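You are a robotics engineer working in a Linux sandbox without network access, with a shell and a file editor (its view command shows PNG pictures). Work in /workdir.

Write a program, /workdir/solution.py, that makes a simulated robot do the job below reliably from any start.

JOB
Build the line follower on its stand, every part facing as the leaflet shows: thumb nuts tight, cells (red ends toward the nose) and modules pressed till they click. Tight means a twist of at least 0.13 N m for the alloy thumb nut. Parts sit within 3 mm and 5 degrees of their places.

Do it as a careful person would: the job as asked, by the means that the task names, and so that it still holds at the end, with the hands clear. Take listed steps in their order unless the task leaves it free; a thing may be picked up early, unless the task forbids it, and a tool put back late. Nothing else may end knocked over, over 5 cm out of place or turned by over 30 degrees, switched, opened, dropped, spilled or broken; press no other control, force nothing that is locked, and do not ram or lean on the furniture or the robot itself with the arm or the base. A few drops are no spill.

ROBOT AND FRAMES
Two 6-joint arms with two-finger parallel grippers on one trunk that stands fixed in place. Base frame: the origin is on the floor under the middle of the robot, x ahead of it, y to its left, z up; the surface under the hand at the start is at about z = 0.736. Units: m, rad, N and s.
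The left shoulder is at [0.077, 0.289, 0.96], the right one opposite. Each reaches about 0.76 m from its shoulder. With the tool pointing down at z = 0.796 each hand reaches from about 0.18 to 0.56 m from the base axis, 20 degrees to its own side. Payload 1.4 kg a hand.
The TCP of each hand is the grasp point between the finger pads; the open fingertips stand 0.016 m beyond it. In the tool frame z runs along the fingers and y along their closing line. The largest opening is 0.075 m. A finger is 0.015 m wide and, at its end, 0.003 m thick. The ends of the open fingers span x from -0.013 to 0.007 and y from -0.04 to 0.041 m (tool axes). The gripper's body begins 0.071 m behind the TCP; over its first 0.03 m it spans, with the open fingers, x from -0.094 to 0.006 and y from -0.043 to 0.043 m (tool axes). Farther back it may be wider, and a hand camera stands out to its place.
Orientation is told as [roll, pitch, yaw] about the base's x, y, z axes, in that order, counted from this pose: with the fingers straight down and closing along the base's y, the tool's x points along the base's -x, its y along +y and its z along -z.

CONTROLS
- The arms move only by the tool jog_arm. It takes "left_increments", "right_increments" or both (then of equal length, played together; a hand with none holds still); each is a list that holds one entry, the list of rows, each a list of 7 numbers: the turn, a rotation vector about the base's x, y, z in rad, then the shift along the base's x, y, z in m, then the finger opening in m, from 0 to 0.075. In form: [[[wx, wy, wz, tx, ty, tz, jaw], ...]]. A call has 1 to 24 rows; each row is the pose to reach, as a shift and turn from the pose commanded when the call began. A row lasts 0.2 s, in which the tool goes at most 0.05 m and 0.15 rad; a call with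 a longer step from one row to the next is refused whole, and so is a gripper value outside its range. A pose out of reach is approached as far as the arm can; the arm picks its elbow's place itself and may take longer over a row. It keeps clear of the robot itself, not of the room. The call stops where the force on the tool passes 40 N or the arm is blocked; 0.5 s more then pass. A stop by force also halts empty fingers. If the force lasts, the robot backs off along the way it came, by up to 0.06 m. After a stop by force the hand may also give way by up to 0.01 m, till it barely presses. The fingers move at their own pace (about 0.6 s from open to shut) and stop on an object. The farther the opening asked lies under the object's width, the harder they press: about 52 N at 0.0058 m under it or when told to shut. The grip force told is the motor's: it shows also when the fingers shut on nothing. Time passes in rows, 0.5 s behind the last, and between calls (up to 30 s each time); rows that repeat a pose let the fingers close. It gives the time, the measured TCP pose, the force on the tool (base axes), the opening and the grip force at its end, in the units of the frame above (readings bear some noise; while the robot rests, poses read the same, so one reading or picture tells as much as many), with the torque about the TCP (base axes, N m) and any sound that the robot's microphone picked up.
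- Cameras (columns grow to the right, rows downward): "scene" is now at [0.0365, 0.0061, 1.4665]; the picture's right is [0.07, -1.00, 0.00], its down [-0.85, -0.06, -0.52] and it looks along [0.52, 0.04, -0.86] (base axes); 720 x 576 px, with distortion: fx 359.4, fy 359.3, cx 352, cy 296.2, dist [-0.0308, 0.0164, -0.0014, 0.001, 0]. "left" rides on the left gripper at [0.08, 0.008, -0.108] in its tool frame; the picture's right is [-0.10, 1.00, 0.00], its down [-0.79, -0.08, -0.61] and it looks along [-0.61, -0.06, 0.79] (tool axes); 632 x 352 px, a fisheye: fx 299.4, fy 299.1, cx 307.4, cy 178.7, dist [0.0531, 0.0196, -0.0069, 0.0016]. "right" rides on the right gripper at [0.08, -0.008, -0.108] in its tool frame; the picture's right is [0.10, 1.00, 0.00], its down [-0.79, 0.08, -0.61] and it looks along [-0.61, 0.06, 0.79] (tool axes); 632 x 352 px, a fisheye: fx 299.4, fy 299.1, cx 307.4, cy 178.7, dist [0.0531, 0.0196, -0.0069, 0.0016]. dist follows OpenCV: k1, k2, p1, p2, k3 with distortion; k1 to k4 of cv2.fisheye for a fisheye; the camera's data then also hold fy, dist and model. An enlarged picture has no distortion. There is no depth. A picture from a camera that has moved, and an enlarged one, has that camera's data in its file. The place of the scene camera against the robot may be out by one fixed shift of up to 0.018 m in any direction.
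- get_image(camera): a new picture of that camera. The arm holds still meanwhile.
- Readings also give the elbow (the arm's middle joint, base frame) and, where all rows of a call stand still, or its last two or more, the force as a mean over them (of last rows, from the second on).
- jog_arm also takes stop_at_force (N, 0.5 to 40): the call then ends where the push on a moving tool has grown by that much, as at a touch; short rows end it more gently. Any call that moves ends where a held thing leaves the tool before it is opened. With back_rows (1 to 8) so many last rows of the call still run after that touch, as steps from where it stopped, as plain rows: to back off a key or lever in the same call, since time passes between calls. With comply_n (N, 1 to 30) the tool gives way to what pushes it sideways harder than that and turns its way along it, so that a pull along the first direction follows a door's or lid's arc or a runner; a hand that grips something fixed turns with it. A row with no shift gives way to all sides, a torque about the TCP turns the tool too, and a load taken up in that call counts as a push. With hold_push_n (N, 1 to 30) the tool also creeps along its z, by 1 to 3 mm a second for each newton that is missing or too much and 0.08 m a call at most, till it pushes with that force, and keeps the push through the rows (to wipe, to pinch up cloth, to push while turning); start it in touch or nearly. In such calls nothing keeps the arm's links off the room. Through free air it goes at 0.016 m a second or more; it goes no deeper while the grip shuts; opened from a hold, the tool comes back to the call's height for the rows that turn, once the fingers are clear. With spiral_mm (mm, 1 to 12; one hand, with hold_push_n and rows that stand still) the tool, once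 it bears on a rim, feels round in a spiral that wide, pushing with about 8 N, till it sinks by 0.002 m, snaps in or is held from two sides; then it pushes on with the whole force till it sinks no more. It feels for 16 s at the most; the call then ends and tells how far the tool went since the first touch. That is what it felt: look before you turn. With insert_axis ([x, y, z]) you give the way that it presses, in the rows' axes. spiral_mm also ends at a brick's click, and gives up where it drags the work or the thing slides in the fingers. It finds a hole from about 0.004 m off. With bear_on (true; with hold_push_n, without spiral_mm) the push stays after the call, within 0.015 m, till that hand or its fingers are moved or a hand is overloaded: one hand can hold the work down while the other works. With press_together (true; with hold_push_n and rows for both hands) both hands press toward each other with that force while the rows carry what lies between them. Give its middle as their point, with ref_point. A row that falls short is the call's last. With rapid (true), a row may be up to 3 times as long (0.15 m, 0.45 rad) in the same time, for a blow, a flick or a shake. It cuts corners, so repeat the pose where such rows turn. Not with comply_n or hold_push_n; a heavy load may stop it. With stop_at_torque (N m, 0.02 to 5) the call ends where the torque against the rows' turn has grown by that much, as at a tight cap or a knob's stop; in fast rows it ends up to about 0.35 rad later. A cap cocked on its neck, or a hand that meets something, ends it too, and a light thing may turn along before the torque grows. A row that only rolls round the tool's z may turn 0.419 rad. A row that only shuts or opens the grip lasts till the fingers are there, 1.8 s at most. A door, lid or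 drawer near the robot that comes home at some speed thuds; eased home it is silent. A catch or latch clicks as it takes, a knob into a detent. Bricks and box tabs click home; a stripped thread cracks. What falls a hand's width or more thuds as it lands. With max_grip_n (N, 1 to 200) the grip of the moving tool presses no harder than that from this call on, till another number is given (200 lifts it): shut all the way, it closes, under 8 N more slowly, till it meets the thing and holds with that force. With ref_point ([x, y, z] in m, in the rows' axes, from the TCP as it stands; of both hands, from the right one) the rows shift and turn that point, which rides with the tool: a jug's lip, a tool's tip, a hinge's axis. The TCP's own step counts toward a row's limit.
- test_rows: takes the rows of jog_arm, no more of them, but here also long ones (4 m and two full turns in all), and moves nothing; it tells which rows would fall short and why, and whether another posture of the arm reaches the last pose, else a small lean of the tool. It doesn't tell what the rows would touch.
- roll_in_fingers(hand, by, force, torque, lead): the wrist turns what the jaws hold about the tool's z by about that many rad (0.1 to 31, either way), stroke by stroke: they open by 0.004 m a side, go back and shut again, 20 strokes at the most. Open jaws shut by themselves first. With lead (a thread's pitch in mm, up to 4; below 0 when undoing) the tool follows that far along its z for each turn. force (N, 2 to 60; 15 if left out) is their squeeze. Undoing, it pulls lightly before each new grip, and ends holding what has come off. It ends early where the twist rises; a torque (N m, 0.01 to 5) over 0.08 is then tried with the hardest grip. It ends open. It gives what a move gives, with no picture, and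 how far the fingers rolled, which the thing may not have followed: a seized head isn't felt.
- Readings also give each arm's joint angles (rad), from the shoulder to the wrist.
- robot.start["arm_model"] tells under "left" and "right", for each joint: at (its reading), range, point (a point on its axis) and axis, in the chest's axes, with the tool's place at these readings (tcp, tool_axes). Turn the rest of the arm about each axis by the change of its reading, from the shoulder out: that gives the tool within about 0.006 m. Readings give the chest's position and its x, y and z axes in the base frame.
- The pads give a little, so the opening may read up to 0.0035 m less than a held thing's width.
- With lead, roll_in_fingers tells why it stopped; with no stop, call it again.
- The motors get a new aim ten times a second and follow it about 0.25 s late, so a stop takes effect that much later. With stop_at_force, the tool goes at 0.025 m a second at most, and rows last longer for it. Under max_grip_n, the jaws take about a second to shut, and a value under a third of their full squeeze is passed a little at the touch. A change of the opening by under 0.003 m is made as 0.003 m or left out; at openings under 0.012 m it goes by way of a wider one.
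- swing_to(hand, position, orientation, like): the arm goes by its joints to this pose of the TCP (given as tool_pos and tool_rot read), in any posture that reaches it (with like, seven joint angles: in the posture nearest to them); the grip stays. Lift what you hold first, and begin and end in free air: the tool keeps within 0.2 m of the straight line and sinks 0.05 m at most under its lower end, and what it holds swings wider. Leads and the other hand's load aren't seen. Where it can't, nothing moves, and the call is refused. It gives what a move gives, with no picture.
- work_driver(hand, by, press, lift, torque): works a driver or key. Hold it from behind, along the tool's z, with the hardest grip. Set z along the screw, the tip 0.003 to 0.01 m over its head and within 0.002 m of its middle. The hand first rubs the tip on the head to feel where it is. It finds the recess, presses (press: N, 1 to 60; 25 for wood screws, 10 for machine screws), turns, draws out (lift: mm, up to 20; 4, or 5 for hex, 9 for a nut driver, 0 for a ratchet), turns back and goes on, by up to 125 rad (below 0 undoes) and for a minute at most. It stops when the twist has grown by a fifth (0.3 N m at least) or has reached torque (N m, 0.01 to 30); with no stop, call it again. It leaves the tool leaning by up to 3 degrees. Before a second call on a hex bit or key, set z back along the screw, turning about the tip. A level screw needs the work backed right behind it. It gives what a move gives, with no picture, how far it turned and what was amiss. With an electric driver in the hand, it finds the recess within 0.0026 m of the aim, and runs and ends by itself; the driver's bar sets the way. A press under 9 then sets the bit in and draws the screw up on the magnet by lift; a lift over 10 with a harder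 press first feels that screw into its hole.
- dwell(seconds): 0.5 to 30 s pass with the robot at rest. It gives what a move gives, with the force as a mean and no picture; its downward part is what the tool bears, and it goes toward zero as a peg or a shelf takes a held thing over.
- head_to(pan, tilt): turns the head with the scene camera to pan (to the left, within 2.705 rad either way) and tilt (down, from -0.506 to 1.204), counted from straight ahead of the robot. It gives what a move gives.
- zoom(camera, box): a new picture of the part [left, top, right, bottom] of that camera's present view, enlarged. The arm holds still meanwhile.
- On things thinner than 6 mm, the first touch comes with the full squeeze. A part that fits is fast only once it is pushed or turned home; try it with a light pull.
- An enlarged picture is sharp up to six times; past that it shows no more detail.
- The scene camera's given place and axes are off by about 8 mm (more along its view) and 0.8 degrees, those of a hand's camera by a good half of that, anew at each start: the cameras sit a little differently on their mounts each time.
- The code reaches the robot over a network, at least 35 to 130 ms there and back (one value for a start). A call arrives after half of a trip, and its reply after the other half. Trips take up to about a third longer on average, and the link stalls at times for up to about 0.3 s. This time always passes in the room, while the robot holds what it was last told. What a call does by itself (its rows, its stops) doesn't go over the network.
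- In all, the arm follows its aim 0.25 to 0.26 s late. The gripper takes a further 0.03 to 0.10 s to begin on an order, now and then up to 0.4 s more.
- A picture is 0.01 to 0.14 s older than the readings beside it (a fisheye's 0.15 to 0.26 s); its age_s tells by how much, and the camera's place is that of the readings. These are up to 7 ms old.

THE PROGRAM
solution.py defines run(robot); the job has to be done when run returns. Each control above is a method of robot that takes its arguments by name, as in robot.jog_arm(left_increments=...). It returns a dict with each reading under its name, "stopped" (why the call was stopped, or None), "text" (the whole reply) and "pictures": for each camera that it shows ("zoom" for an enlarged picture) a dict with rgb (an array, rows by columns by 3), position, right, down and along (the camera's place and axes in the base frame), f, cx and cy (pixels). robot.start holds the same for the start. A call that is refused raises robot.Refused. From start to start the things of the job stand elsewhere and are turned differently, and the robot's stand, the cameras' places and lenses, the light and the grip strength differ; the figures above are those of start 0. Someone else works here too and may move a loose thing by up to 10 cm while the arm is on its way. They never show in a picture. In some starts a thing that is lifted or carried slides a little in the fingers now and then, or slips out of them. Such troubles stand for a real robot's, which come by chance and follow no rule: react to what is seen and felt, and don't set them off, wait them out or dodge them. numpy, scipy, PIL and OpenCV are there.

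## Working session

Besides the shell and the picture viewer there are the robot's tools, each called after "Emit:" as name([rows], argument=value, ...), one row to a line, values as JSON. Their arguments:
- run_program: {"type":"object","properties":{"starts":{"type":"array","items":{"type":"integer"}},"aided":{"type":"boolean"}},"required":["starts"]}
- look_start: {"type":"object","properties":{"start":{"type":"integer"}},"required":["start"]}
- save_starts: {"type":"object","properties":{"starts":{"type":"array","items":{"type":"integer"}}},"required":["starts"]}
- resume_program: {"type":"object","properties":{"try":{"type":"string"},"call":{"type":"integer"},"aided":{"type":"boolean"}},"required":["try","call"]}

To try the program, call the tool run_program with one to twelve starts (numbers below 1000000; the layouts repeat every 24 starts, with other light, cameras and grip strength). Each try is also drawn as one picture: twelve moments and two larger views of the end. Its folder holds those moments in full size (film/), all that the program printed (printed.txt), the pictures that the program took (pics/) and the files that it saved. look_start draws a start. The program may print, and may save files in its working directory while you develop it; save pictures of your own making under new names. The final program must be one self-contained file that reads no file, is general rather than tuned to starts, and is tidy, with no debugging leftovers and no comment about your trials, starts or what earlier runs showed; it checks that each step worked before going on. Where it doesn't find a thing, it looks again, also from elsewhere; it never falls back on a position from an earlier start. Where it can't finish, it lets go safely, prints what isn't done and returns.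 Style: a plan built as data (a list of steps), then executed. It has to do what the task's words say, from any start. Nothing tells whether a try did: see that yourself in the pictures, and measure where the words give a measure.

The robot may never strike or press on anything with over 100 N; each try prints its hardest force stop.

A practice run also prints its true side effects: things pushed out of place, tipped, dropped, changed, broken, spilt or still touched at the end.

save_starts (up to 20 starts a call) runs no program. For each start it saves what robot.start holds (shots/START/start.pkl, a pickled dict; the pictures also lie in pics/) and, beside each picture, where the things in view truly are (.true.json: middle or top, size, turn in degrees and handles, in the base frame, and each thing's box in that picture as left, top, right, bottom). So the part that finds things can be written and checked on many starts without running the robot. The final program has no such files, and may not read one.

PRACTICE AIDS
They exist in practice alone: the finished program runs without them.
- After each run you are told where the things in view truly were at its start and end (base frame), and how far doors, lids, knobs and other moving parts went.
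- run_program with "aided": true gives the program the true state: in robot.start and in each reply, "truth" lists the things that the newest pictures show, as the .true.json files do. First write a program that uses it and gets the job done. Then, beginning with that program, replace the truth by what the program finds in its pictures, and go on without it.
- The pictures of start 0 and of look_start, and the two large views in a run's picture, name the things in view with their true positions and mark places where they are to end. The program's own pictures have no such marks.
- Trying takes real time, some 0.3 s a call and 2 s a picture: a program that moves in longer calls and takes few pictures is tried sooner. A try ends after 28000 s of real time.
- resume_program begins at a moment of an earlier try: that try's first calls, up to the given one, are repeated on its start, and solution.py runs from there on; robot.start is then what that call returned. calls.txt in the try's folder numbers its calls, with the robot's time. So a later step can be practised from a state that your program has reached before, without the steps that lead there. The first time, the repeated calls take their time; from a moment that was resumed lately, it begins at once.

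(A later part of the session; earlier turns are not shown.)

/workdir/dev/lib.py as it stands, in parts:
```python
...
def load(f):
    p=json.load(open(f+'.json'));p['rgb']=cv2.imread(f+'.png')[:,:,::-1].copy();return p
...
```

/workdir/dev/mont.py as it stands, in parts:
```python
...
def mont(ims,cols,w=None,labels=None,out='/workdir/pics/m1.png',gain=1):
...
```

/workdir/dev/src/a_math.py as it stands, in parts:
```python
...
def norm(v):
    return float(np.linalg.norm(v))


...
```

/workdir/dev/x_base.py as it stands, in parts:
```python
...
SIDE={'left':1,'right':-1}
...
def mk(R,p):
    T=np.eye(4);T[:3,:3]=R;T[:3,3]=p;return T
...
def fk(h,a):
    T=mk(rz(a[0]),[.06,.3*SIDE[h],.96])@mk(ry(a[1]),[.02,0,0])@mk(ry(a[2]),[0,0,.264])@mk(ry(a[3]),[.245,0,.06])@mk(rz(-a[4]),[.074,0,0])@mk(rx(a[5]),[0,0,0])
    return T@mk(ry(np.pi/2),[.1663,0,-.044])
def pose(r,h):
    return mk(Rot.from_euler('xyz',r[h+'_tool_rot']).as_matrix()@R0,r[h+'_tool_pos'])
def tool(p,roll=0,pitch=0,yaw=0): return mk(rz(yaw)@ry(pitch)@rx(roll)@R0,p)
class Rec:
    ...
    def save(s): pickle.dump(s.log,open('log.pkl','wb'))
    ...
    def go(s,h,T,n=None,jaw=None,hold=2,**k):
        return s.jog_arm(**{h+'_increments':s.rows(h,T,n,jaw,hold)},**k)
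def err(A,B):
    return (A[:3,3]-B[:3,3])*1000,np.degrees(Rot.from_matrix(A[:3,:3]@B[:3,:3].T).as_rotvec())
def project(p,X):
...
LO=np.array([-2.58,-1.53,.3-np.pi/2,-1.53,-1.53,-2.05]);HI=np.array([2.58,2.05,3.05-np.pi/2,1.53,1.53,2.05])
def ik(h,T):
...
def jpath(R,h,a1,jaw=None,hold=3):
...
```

View /workdir/pics/m1.png

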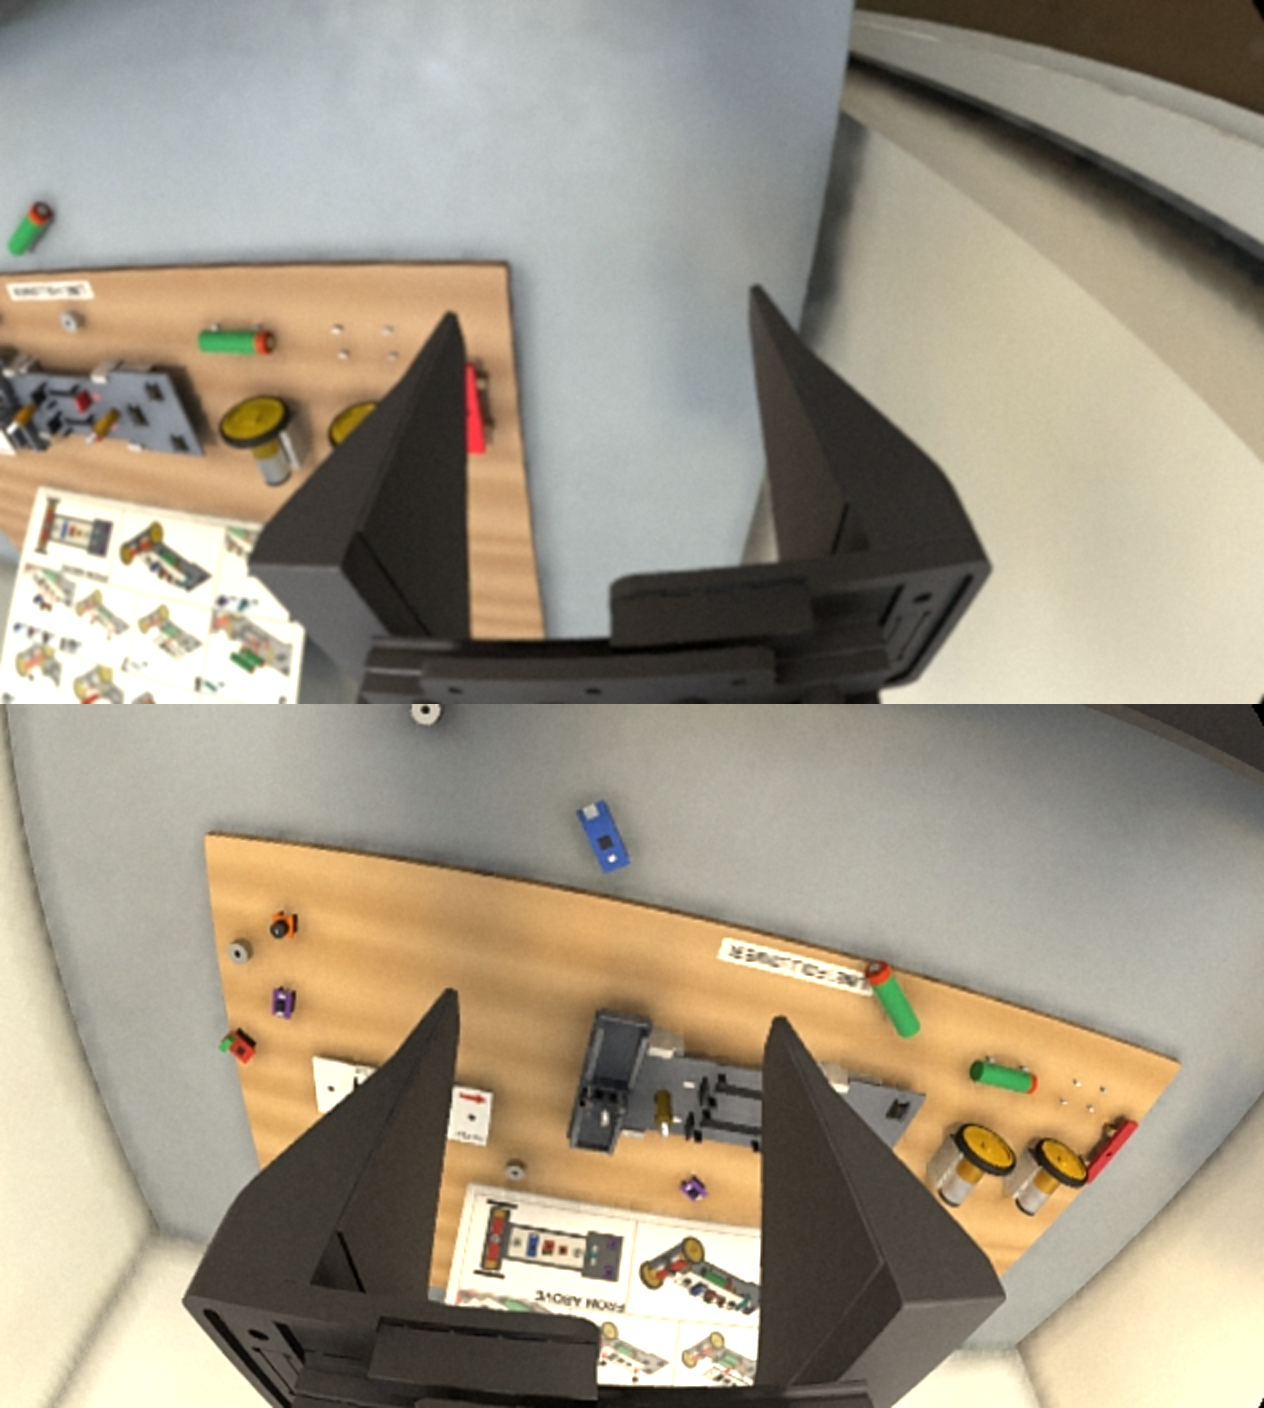

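```bash
cd /workdir/dev; cat > x3.py <<'E'
def run(robot):
    R=Rec(robot);h='left'
    sc=robot.start['pictures']['scene'];c=np.array(sc['position']);al=np.array(sc['along'])
    jpath(R,'right',np.array([-.2,0,.2,1.37,0,0]))
    X=c+al*.58;print(X)
    rng=np.random.default_rng(1)
    def facing(d):
        d=np.array(d,float)/np.linalg.norm(d);best=None
        R1=Rot.align_vectors([-al],[d])[0].as_matrix()
        for th in np.arange(0,6.28,.05):
            Rm=Rot.from_rotvec(al*th).as_matrix()@R1;T=mk(Rm,X-Rm@[-.01,0,-.07]);a=ik(h,T)
            if a is None: continue
            s=min((a-LO).min(),(HI-a).min(),a[1]+.9)
            if T[2,3]>1.0 and (best is None or s>best[0]): best=(s,a)
        return best
    for d,jaws in (((0,1,0),(.075,0)),((0,-1,0),(.075,)),((1,0,0),(.075,.02,0)),((-1,0,0),(.075,0)),((0,0,1),(.075,0)),((1,1,1),(.075,)),((-1,1,1),(.075,)),((-1,-1,1),(.075,)),((1,-1,1),(.075,)),((0,1,1),(.075,)),((0,-1,1),(.075,)),((1,1,0),(.075,)),((1,-1,0),(.075,)),((-1,1,0),(.075,)),((-1,-1,0),(.075,))):
        b=facing(d)
        if b is None or b[0]<.05: print(d,'none');continue
        jpath(R,h,b[1],jaw=.075)
        for j in jaws:
            if j!=R.jaw[h]: R.go(h,R.cmd[h],jaw=j,hold=5)
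            T=pose(R.last,h);u=project(sc,(T@[-.01,0,-.07,1])[:3])[0]
            R.zoom(camera='scene',box=[u[0]-190,u[1]-152,u[0]+190,u[1]+152])
            u=project(sc,(T@[-.01,0,-.025,1])[:3])[0]
            R.zoom(camera='scene',box=[u[0]-95,u[1]-76,u[0]+95,u[1]+76])
        print(d,jaws)
    # own fingers against the board
    for h in SIDE:
        jpath(R,h,ik(h,tool([.42,.33*SIDE[h],.90])),jaw=.075)
        for j in (.075,.04,.02,.008,0):
            R.go(h,R.cmd[h],jaw=j,hold=6);R.zoom(camera=h,box=[110,40,510,352]);R.zoom(camera=h,box=[220,70,400,250])
        R.zoom(camera=h,box=[0,0,632,352])
    # joint steps
    h='left';a0=ik(h,tool([.54,.25,.90],pitch=-.35));jpath(R,h,a0,jaw=.03);R.mark=len(R.log)
    for j in range(6):
        s=[.004,.01,.01,.006,.006,.006][j]
        for k in [1,2,3,4,5,6,7,8,7,6,5,4,3,2,1,0,-1,-2,-3,-4,-3,-2,-1,0]:
            a=a0.copy();a[j]+=k*s;R.go(h,fk(h,a),n=1,hold=0);R.log[-1][2]['cmd']=a;R.log[-1][2]['j']=j
    R.save()
E
cat x_base.py x3.py > ../solution.py
```

```text
(no output)
```

Emit:
run_program(starts=[2], aided=true)

```text
start 2: the program ran to its end; ended at 201 s after 216 calls; force stops 0; side effects: none; picture: runs/007_start2/film.png
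truly, at the start (base frame, m): drive unit middle [0.548, 0.145, 0.787], turned -98.0 degrees; drive unit middle [0.534, 0.046, 0.787], turned -98.0 degrees; clamp bar middle [0.521, 0.227, 0.77], turned -98.0 degrees; upper deck middle [0.514, -0.444, 0.771], turned -98.0 degrees; lithium cell middle [0.385, -0.081, 0.764], turned 44.0 degrees; line sensor middle [0.595, -0.193, 0.762], turned 132.0 degrees; lithium cell middle [0.445, 0.05, 0.764], turned -98.0 degrees; line sensor middle [0.43, -0.532, 0.762], turned 71.0 degrees; alloy thumb nut middle [0.586, -0.352, 0.761], turned -173.0 degrees; alloy thumb nut middle [0.223, -0.404, 0.749], turned 89.0 degrees; alloy thumb nut middle [0.386, -0.559, 0.761], turned -111.0 degrees; controller board middle [0.298, -0.295, 0.75], turned -63.0 degrees; driver module middle [0.475, -0.587, 0.764], turned 131.0 degrees; buzzer module middle [0.364, -0.516, 0.764], turned 80.0 degrees; range sensor middle [0.596, -0.501, 0.763], turned -33.0 degrees; robot chassis middle [0.487, -0.166, 0.792], turned -98.0 degrees
truly, at the end (base frame, m): drive unit middle [0.548, 0.145, 0.787], turned -98.0 degrees; drive unit middle [0.534, 0.046, 0.787], turned -98.0 degrees; clamp bar middle [0.521, 0.227, 0.77], turned -98.0 degrees; upper deck middle [0.514, -0.444, 0.771], turned -98.0 degrees; lithium cell middle [0.385, -0.081, 0.764], turned 44.0 degrees; line sensor middle [0.595, -0.193, 0.762], turned 132.0 degrees; lithium cell middle [0.445, 0.05, 0.764], turned -98.0 degrees; line sensor middle [0.43, -0.532, 0.762], turned 71.0 degrees; alloy thumb nut middle [0.586, -0.352, 0.761], turned -173.0 degrees; alloy thumb nut middle [0.223, -0.404, 0.749], turned 89.0 degrees; alloy thumb nut middle [0.386, -0.559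, 0.761], turned -111.0 degrees; controller board middle [0.298, -0.295, 0.75], turned -63.0 degrees; driver module middle [0.475, -0.587, 0.764], turned 131.0 degrees; buzzer module middle [0.364, -0.516, 0.764], turned 80.0 degrees; range sensor middle [0.596, -0.501, 0.763], turned -33.0 degrees; robot chassis middle [0.487, -0.166, 0.792], turned -98.0 degrees
[0.2928 0.1083 1.2376]
(0, 1, 0) (0.075, 0)
(0, -1, 0) none
(1, 0, 0) (0.075, 0.02, 0)
(-1, 0, 0) (0.075, 0)
(0, 0, 1) none
(1, 1, 1) none
(-1, 1, 1) none
(-1, -1, 1) none
(1, -1, 1) none
(0, 1, 1) none
(0, -1, 1) none
(1, 1, 0) (0.075,)
(1, -1, 0) (0.075,)
(-1, 1, 0) (0.075,)
(-1, -1, 0) (0.075,)
```

```bash
cd /workdir/dev; ls ../runs/007_start2/pics/*zoom.png | wc -l; python3 - <<'E'
from pm import *
f=sorted(glob.glob('../runs/007_start2/pics/*_zoom.png'))
mont([f[i] for i in (0,1,4,5,10,14)],2,720,[os.path.basename(f[i])[:3] for i in (0,1,4,5,10,14)],gain=1.8)
L=pickle.load(open('../runs/007_start2/log.pkl','rb'))
import x_base as xb
S=[(r['j'],r['cmd'],xb.ik('left',xb.pose(r,'left')),r['left_ft_force'],t) for n,k,r,t in L if 'cmd' in r]
print(S[0][1],(S[-1][4]-S[0][4])/len(S))
for j in range(6):
    s=[x for x in S if x[0]==j];a0=s[-1][1]
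    print(j,'cmd',' '.join('%5.1f'%((x[1][j]-a0[j])*1000) for x in s));print(j,'got',' '.join('%5.1f'%((x[2][j]-a0[j])*1000) for x in s))
    print('  others drift',np.ptp([x[2] for x in s],axis=0)*1000,'F',s[7][3],s[19][3])
E
```

```text
44
[-0.1033  0.7015 -0.3787  0.8999 -0.0367 -0.1008] 0.4930975404050615
0 cmd   4.0   8.0  12.0  16.0  20.0  24.0  28.0  32.0  28.0  24.0  20.0  16.0  12.0   8.0   4.0   0.0  -4.0  -8.0 -12.0 -16.0 -12.0  -8.0  -4.0   0.0
0 got   6.2   6.6   7.7  11.1  14.9  19.7  23.9  28.0  27.7  25.5  22.1  21.5  21.0  16.2  13.5  10.4   3.9   0.3  -4.3 -11.5 -10.3  -7.8  -5.9  -4.7
  others drift [39.4415  4.5236 11.5901  9.1936  9.507   7.1646] F [-7.0, -0.3, -0.9] [-4.7, 0.9, -0.3]
1 cmd  10.0  20.0  30.0  40.0  50.0  60.0  70.0  80.0  70.0  60.0  50.0  40.0  30.0  20.0  10.0   0.0 -10.0 -20.0 -30.0 -40.0 -30.0 -20.0 -10.0   0.0
1 got -16.6   1.6   8.9  14.3  34.8  43.0  50.5  54.2  54.4  54.7  54.6  52.9  52.6  53.0  50.0  33.4  27.0  15.5   2.5 -10.2 -10.7 -10.5  -9.6  -6.9
  others drift [ 1.5515 71.2841  9.4442  7.5463  2.5463  2.1244] F [-4.0, 0.0, 0.7] [1.4, -0.4, -1.2]
2 cmd  10.0  20.0  30.0  40.0  50.0  60.0  70.0  80.0  70.0  60.0  50.0  40.0  30.0  20.0  10.0   0.0 -10.0 -20.0 -30.0 -40.0 -30.0 -20.0 -10.0   0.0
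2 got   3.6   6.6  11.8  32.1  42.6  44.8  55.3  68.4  67.7  70.4  62.3  61.9  35.7  30.9  28.1   4.4   3.3 -15.9 -17.0 -20.9 -19.9 -18.5 -17.0  -8.5
  others drift [ 1.289   4.6529 91.3036  4.0662  2.9874  3.0579] F [1.5, -0.1, 0.4] [-5.2, 0.3, -1.0]
3 cmd   6.0  12.0  18.0  24.0  30.0  36.0  42.0  48.0  42.0  36.0  30.0  24.0  18.0  12.0   6.0   0.0  -6.0 -12.0 -18.0 -24.0 -18.0 -12.0  -6.0   0.0
3 got   6.0   5.7   6.2   5.3  22.3  21.2  28.9  27.7  31.2  31.2  31.6  31.2  31.5  22.1  23.0  16.9  11.4  10.8  -6.8 -11.0 -14.1 -14.4 -14.1  -5.9
  others drift [ 0.9768  3.5338  7.4485 45.9951  3.1442  2.1467] F [-0.3, -1.1, 1.1] [-0.4, -0.1, 0.6]
4 cmd   6.0  12.0  18.0  24.0  30.0  36.0  42.0  48.0  42.0  36.0  30.0  24.0  18.0  12.0   6.0   0.0  -6.0 -12.0 -18.0 -24.0 -18.0 -12.0  -6.0   0.0
4 got   7.3   7.4   9.2  10.4  21.8  24.0  33.8  35.7  35.9  35.2  33.8  33.8  28.6  23.7  18.4  11.1   5.2   2.5  -4.7 -11.7 -15.5 -14.1 -11.7 -11.8
  others drift [ 1.8536  3.0842  6.2056  6.5312 51.3684  3.5447] F [3.5, -0.1, 1.9] [0.0, -1.1, 1.1]
5 cmd   6.0  12.0  18.0  24.0  30.0  36.0  42.0  48.0  42.0  36.0  30.0  24.0  18.0  12.0   6.0   0.0  -6.0 -12.0 -18.0 -24.0 -18.0 -12.0  -6.0   0.0
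5 got   6.9   6.7   7.9   8.1  16.5  25.7  29.5  39.0  40.9  39.0  39.0  34.1  31.8  25.4  18.6  11.5   6.3   2.0  -4.7  -9.3 -11.9  -9.7  -9.7  -7.8
  others drift [ 0.9245  2.5011  4.6286  2.7169  4.0804 52.8132] F [-3.7, -1.1, -0.8] [-0.5, -0.7, 0.9]
```

View /workdir/pics/m1.png

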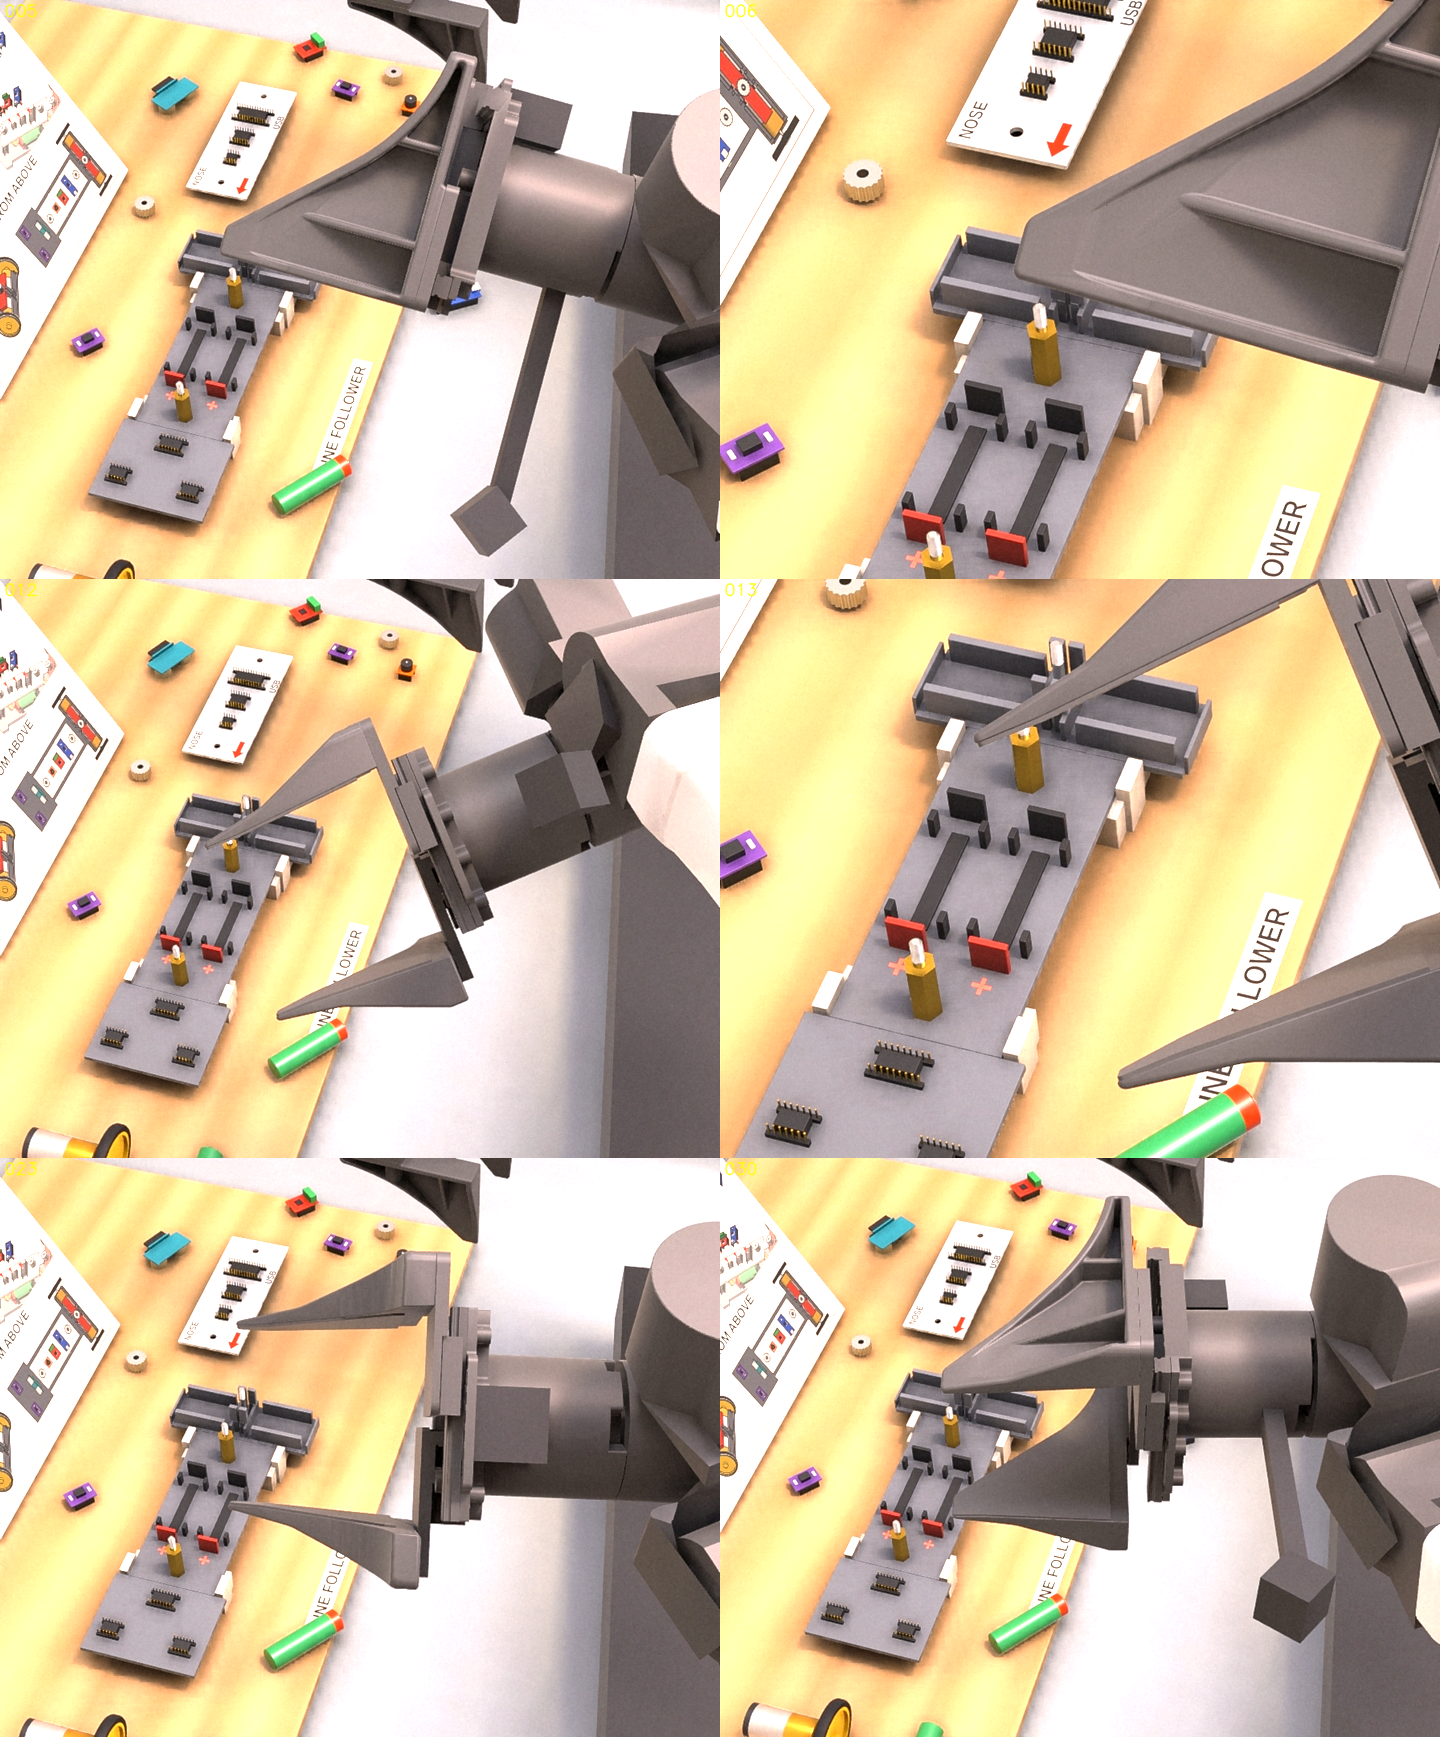

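```bash
cd /workdir/dev; cat > x4.py <<'E'
def run(robot):
    R=Rec(robot);h='left'
    jpath(R,'right',np.array([-.2,0,.2,1.37,0,0]))
    T0=tool([.54,.25,.90],pitch=-.35);a0=ik(h,T0);jpath(R,h,a0,jaw=.03)
    def play(tag,seq,**k):
        C=R.cmd[h];Ts=[fk(h,a) if len(a)==6 else a for a in seq]
        rows=[[*Rot.from_matrix(T[:3,:3]@C[:3,:3].T).as_rotvec().tolist(),*(T[:3,3]-C[:3,3]).tolist(),.03] for T in Ts]
        r=R.jog_arm(left_increments=[rows],**k);R.cmd[h]=Ts[-1];R.log[-1][2].update(tag=tag,cmd=ik(h,Ts[-1]))
    E=np.eye(6)
    for j,s,n in ((2,.003,30),(1,.003,26),(3,.003,22)):
        for rep in range(2):
            play('-',[a0-E[j]*.06,a0-E[j]*.06,a0-E[j]*.03,a0])
            for k in range(n): play('ramp%d_%d'%(j,rep),[a0+E[j]*s*k])
    up=np.array([-.08,-.08,-.08,-.08,-.08,-.08])*[.3,.9,-.9,.6,.6,.6]
    for k in range(8): play('same',[a0+up,a0+up,a0+up*.5,a0])
    for k in range(12): a=a0+k*.0015;play('offs',[a+up,a+up,a+up*.5,a])
    for k in range(12): a=a0+k*.0015;play('offs_fast',[a+up,a+up,a])
    for k in range(12): a=a0+k*.0015;play('offs_slow',[a+up,a+up]+[a+up*s for s in np.linspace(.9,0,10)])
    amp=np.array([.012,.045,-.04,.03,.025,.025])
    for k in range(12): a=a0+k*.0015;play('dither',[a+amp*(-1)**i*(1.3-i/12) for i in range(14)]+[a])
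    for j in (1,2,3):
        for sg in (1,-1):
            for A in (.015,.02,.025,.03,.035,.04,.05,.06):
                a=ik(h,pose(R.last,h));play('pulse%d_%d'%(j,sg),[a+E[j]*A*sg,a]);R.log[-1][2]['A']=A
    R.save()
E
cat x_base.py x4.py > ../solution.py
```

```text
(no output)
```

Emit:
run_program(starts=[2])

```text
start 2: the program crashed; ended at 31 s after 34 calls; force stops 0; side effects: none; picture: runs/008_start2/film.png
truly, at the start (base frame, m): drive unit middle [0.548, 0.145, 0.787], turned -98.0 degrees; drive unit middle [0.534, 0.046, 0.787], turned -98.0 degrees; clamp bar middle [0.521, 0.227, 0.77], turned -98.0 degrees; upper deck middle [0.514, -0.444, 0.771], turned -98.0 degrees; lithium cell middle [0.385, -0.081, 0.764], turned 44.0 degrees; line sensor middle [0.595, -0.193, 0.762], turned 132.0 degrees; lithium cell middle [0.445, 0.05, 0.764], turned -98.0 degrees; line sensor middle [0.43, -0.532, 0.762], turned 71.0 degrees; alloy thumb nut middle [0.586, -0.352, 0.761], turned -173.0 degrees; alloy thumb nut middle [0.223, -0.404, 0.749], turned 89.0 degrees; alloy thumb nut middle [0.386, -0.559, 0.761], turned -111.0 degrees; controller board middle [0.298, -0.295, 0.75], turned -63.0 degrees; driver module middle [0.475, -0.587, 0.764], turned 131.0 degrees; buzzer module middle [0.364, -0.516, 0.764], turned 80.0 degrees; range sensor middle [0.596, -0.501, 0.763], turned -33.0 degrees; robot chassis middle [0.487, -0.166, 0.792], turned -98.0 degrees
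truly, at the end (base frame, m): drive unit middle [0.548, 0.145, 0.787], turned -98.0 degrees; drive unit middle [0.534, 0.046, 0.787], turned -98.0 degrees; clamp bar middle [0.521, 0.227, 0.77], turned -98.0 degrees; upper deck middle [0.514, -0.444, 0.771], turned -98.0 degrees; lithium cell middle [0.385, -0.081, 0.764], turned 44.0 degrees; line sensor middle [0.595, -0.193, 0.762], turned 132.0 degrees; lithium cell middle [0.445, 0.05, 0.764], turned -98.0 degrees; line sensor middle [0.43, -0.532, 0.762], turned 71.0 degrees; alloy thumb nut middle [0.586, -0.352, 0.761], turned -173.0 degrees; alloy thumb nut middle [0.223, -0.404, 0.749], turned 89.0 degrees; alloy thumb nut middle [0.386, -0.559, 0.761], turned -111.0 degrees; controller board middle [0.298, -0.295, 0.75], turned -63.0 degrees; driver module middle [0.475, -0.587, 0.764], turned 131.0 degrees; buzzer module middle [0.364, -0.516, 0.764], turned 80.0 degrees; range sensor middle [0.596, -0.501, 0.763], turned -33.0 degrees; robot chassis middle [0.487, -0.166, 0.792], turned -98.0 degrees
Traceback (most recent call last):
  File "solution.py", line 99, in run
    play('-',[a0-E[j]*.06,a0-E[j]*.06,a0-E[j]*.03,a0])
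    ~~~~^^^^^^^^^^^^^^^^^^^^^^^^^^^^^^^^^^^^^^^^^^^^^^
  File "solution.py", line 95, in play
    r=R.jog_arm(left_increments=[rows],**k);R.cmd[h]=Ts[-1];R.log[-1][2].update(tag=tag,cmd=ik(h,Ts[-1]))
  File "solution.py", line 32, in f
    r=getattr(s.robot,n)(**k);s.add(n,k,r)
Refused: row 1 steps farther than a row can; nothing moved
```

```bash
cd /workdir/dev; python3 - <<'E'
from pm import *
import x_base as xb
L=pickle.load(open(sorted(glob.glob('../runs/*_start2/log.pkl'))[-1],'rb'))
S=[(r['tag'],r['cmd'],xb.ik('left',xb.pose(r,'left')),r) for n,k,r,t in L if 'cmd' in r]
a0=S[0][1]
for tag in dict.fromkeys(s[0] for s in S):
    s=[x for x in S if x[0]==tag]
    if tag[:4]=='ramp': j=int(tag[4]);print(tag,' '.join('%5.1f'%((x[2][j]-a0[j])*1000) for x in s))
    elif tag[:5]=='pulse': j=int(tag[5]);print(tag,' '.join('%5.1f'%((x[2][j]-x[1][j])*1000) for x in s))
    elif tag!='-':
        print(tag)
        for j in range(6): print('  ',j,' '.join('%5.1f'%((x[2][j]-x[1][j])*1000) for x in s))
        print('   mm sd',np.std([xb.err(xb.fk('left',x[2]),xb.fk('left',x[1]))[0] for x in s],0))
E
```

```text
Traceback (most recent call last):
  File "<stdin>", line 4, in <module>
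KeyError: 'tag'
```

```bash
cd /workdir/dev; python3 - <<'E'
s=open('x4.py').read()
s=s.replace("C=R.cmd[h];Ts=[fk(h,a) if len(a)==6 else a for a in seq]","""C=R.cmd[h];full=[];b=ik(h,C)
        for a in seq:
            e=err(fk(h,a),fk(h,b));n=int(max(np.linalg.norm(e[0])/48,np.linalg.norm(e[1])/8.3))+1
            full+=[b+(a-b)*(i+1)/n for i in range(n)];b=a
        Ts=[fk(h,a) for a in full[-24:]]""").replace("amp=np.array([.012,.045,-.04,.03,.025,.025])","amp=np.array([.012,.04,-.04,.025,.02,.02])")
open('x4.py','w').write(s)
E
cat x_base.py x4.py > ../solution.py; cat > an4.py <<'E'
from pm import *
import x_base as xb
L=pickle.load(open(sorted(glob.glob('../runs/*_start2/log.pkl'))[-1],'rb'))
S=[(r['tag'],r['cmd'],xb.ik('left',xb.pose(r,'left')),r) for n,k,r,t in L if 'cmd' in r]
a0=S[0][1]
for tag in dict.fromkeys(s[0] for s in S):
    s=[x for x in S if x[0]==tag]
    if tag[:4]=='ramp': j=int(tag[4]);print(tag,' '.join('%5.1f'%((x[2][j]-a0[j])*1000) for x in s))
    elif tag[:5]=='pulse': j=int(tag[5]);print(tag,' '.join('%5.1f'%((x[2][j]-x[1][j])*1000) for x in s))
    elif tag!='-':
        print(tag)
        for j in range(6): print('  ',j,' '.join('%5.1f'%((x[2][j]-x[1][j])*1000) for x in s))
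        print('   mm sd',np.std([xb.err(xb.fk('left',x[2]),xb.fk('left',x[1]))[0] for x in s],0))
E
```

```text
(no output)
```

Emit:
run_program(starts=[2], aided=true)

```text
start 2: the program ran to its end; ended at 314 s after 268 calls; force stops 0; side effects: none; picture: runs/009_start2/film.png
truly, at the start (base frame, m): drive unit middle [0.548, 0.145, 0.787], turned -98.0 degrees; drive unit middle [0.534, 0.046, 0.787], turned -98.0 degrees; clamp bar middle [0.521, 0.227, 0.77], turned -98.0 degrees; upper deck middle [0.514, -0.444, 0.771], turned -98.0 degrees; lithium cell middle [0.385, -0.081, 0.764], turned 44.0 degrees; line sensor middle [0.595, -0.193, 0.762], turned 132.0 degrees; lithium cell middle [0.445, 0.05, 0.764], turned -98.0 degrees; line sensor middle [0.43, -0.532, 0.762], turned 71.0 degrees; alloy thumb nut middle [0.586, -0.352, 0.761], turned -173.0 degrees; alloy thumb nut middle [0.223, -0.404, 0.749], turned 89.0 degrees; alloy thumb nut middle [0.386, -0.559, 0.761], turned -111.0 degrees; controller board middle [0.298, -0.295, 0.75], turned -63.0 degrees; driver module middle [0.475, -0.587, 0.764], turned 131.0 degrees; buzzer module middle [0.364, -0.516, 0.764], turned 80.0 degrees; range sensor middle [0.596, -0.501, 0.763], turned -33.0 degrees; robot chassis middle [0.487, -0.166, 0.792], turned -98.0 degrees
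truly, at the end (base frame, m): drive unit middle [0.548, 0.145, 0.787], turned -98.0 degrees; drive unit middle [0.534, 0.046, 0.787], turned -98.0 degrees; clamp bar middle [0.521, 0.227, 0.77], turned -98.0 degrees; upper deck middle [0.514, -0.444, 0.771], turned -98.0 degrees; lithium cell middle [0.385, -0.081, 0.764], turned 44.0 degrees; line sensor middle [0.595, -0.193, 0.762], turned 132.0 degrees; lithium cell middle [0.445, 0.05, 0.764], turned -98.0 degrees; line sensor middle [0.43, -0.532, 0.762], turned 71.0 degrees; alloy thumb nut middle [0.586, -0.352, 0.761], turned -173.0 degrees; alloy thumb nut middle [0.223, -0.404, 0.749], turned 89.0 degrees; alloy thumb nut middle [0.386, -0.559, 0.761], turned -111.0 degrees; controller board middle [0.298, -0.295, 0.75], turned -63.0 degrees; driver module middle [0.475, -0.587, 0.764], turned 131.0 degrees; buzzer module middle [0.364, -0.516, 0.764], turned 80.0 degrees; range sensor middle [0.596, -0.501, 0.763], turned -33.0 degrees; robot chassis middle [0.487, -0.166, 0.792], turned -98.0 degrees
```

```bash
cd /workdir/dev; python3 an4.py
```

```text
ramp2_0 -15.4 -10.6  -4.4  -3.2  -2.8  16.5  16.4  20.2  21.0  23.9  23.9  27.2  35.9  36.5  37.1  37.1  38.5  38.5  49.5  49.7  50.4  58.8  63.6  64.0  64.3  67.9  68.4  75.1  75.2  80.7
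ramp2_1  -8.1 -11.7   1.0   1.7   1.7   2.0   4.7  10.6  12.9  23.2  24.4  34.4  36.0  36.7  40.9  37.5  37.7  38.5  45.0  45.2  45.7  55.5  55.7  55.7  55.0  54.2  63.5  72.6  73.0  73.8
ramp1_0 -19.5 -19.2  -5.5  -6.1  -6.1  -5.2  -5.2  -4.3   0.9   5.0   4.6   9.8  14.1  17.8  20.6  20.6  27.0  30.3  30.3  36.6  39.6  40.8  45.6  45.2  50.4  54.2
ramp1_1 -17.5 -17.4 -17.4 -15.9 -15.9   0.3   0.3  -0.1   3.8   3.2   9.1  11.5  13.6  18.1  23.6  23.3  27.0  27.4  28.4  28.0  36.1  39.0  38.0  48.0  47.8  58.7
ramp3_0 -16.3 -16.5 -11.0  -8.3  -4.7  -2.3  -2.8   3.9   9.5   9.9  14.4  18.9  19.0  21.2  21.2  26.0  33.5  37.3  37.6  39.2  43.4  46.8
ramp3_1 -16.3 -13.2 -13.5 -10.9   2.3   2.6   3.7   7.6  12.3  19.0  15.0  20.1  19.6  26.8  26.0  25.9  26.7  36.7  40.8  41.7  41.1  46.5
same
   0  -3.0  -6.0  -5.1  -5.7  -5.6  -6.6  -7.4  -9.6
   1 -20.5 -24.9 -24.4 -23.8 -24.2 -24.2 -21.5 -23.3
   2  16.7  20.2  25.7  20.0  15.8  14.3  21.3  17.3
   3 -18.5 -23.0 -23.7 -21.5 -21.1 -19.9 -24.9 -23.8
   4 -16.8 -13.8 -15.2 -17.4 -15.8 -13.1 -18.7 -21.4
   5 -13.2 -13.8 -14.1 -13.6 -13.3 -11.5 -14.3 -17.0
   mm sd [0.6284 0.7897 1.0988]
offs
   0  -5.6  -4.6  -7.2  -7.2  -7.8  -7.9  -8.5  -8.6  -6.7  -6.4  -7.8 -10.2
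   1 -24.1 -21.4 -16.6 -20.7 -18.7 -22.6 -21.6 -24.3 -24.6 -23.7 -22.6 -20.7
   2  28.7  14.5   2.3  14.6  11.8  15.8  18.9  20.8  23.7  19.0  20.4  19.1
   3 -27.2 -21.3 -15.6 -23.0 -18.7 -24.9 -24.2 -26.1 -26.5 -24.6 -27.4 -23.8
   4 -13.9 -14.5 -14.9 -18.6 -19.9 -15.4 -19.6 -17.8 -17.4 -14.7 -18.4 -17.0
   5 -10.9 -14.6 -14.5 -13.0 -13.9 -12.2 -13.3 -17.2 -15.8 -11.9 -15.4 -11.4
   mm sd [0.8319 0.5496 0.9518]
offs_fast
   0  -9.8  -7.7  -8.1  -7.6  -7.6  -5.8 -10.1  -8.0  -9.9 -11.7 -10.1  -4.9
   1 -21.1 -25.9 -26.6 -27.5 -23.7 -26.0 -29.7 -28.6 -20.4 -18.3 -20.5 -18.2
   2  16.6  29.3  30.5  31.2  19.3  30.0  30.1  27.4  11.4   9.0  15.5  12.2
   3 -24.6 -26.5 -28.3 -28.7 -25.4 -29.6 -30.1 -30.7 -20.6 -16.6 -22.4 -19.8
   4 -19.3 -15.9 -18.0 -19.3 -18.0 -15.7 -21.1 -16.4 -15.4 -18.8 -18.9 -12.0
   5 -14.5 -15.0 -13.7 -13.5 -15.5 -12.4 -16.5 -12.8 -15.0 -19.0 -17.6 -11.1
   mm sd [1.0597 0.8205 0.8139]
offs_slow
   0  -8.5  -8.9  -9.1  -9.6  -6.8  -7.8  -9.2  -7.7  -8.3 -10.2  -7.2  -7.7
   1 -20.9 -24.2 -13.3 -18.3 -16.0 -22.4 -17.5 -19.3 -17.2 -21.3 -14.7 -22.9
   2  24.0  23.0   8.8  18.3  15.6  21.3  14.5  17.9  13.9  22.5  10.5  19.6
   3 -26.0 -25.4 -13.9 -23.1 -18.2 -22.7 -19.1 -20.6 -17.3 -25.0 -15.8 -24.0
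   4 -20.1 -18.8 -17.9 -18.4 -10.4 -13.8 -17.3 -15.3 -14.9 -19.4 -13.9 -16.7
   5 -13.6 -15.9 -13.0 -11.7  -9.6 -10.5 -14.1 -12.9 -13.8 -15.7 -11.3  -9.9
   mm sd [0.3088 0.302  0.6257]
dither
   0   0.6  -0.2  -1.5  -1.6  -0.8  -2.3  -0.9  -0.6  -0.7  -1.2  -1.4  -2.0
   1  14.4  13.3  10.6   7.4   8.3   6.1   5.5  10.2   9.6  11.7  10.1   7.1
   2  -2.5  -1.6   3.7  -0.9  -2.0   0.1   2.0   8.7   1.4   2.2   8.0   3.8
   3  -3.6  -4.2  -8.3  -8.2  -7.5  -7.1  -8.0 -12.0  -8.8  -7.3 -11.2 -11.2
   4  -2.3  -0.5  -1.3  -1.3  -2.6  -2.3  -2.8  -2.3  -1.4  -1.8  -0.2  -4.6
   5   2.2   3.1  -0.3   0.7  -1.7   0.5   0.6   1.4   1.2   0.5   1.0  -2.4
   mm sd [0.6375 0.4016 1.4801]
pulse1_1   0.9   0.0  -0.3   0.2   3.2   7.2  13.7  13.4
pulse1_-1   2.6  -0.4  -0.3  -0.8  -1.4   0.0  -0.4  -8.5
pulse2_1  -0.3   0.4   5.2   1.3   1.9   0.5   9.5   8.2
pulse2_-1 -16.5  -6.0  -0.9  -4.3  -1.4 -13.4 -16.4 -16.7
pulse3_1   1.1  -0.3  -0.0  -2.4  -2.7   3.2   8.5   4.9
pulse3_-1  -5.7  -2.1 -11.4  -8.9  -4.4 -11.4 -22.6 -13.8
```

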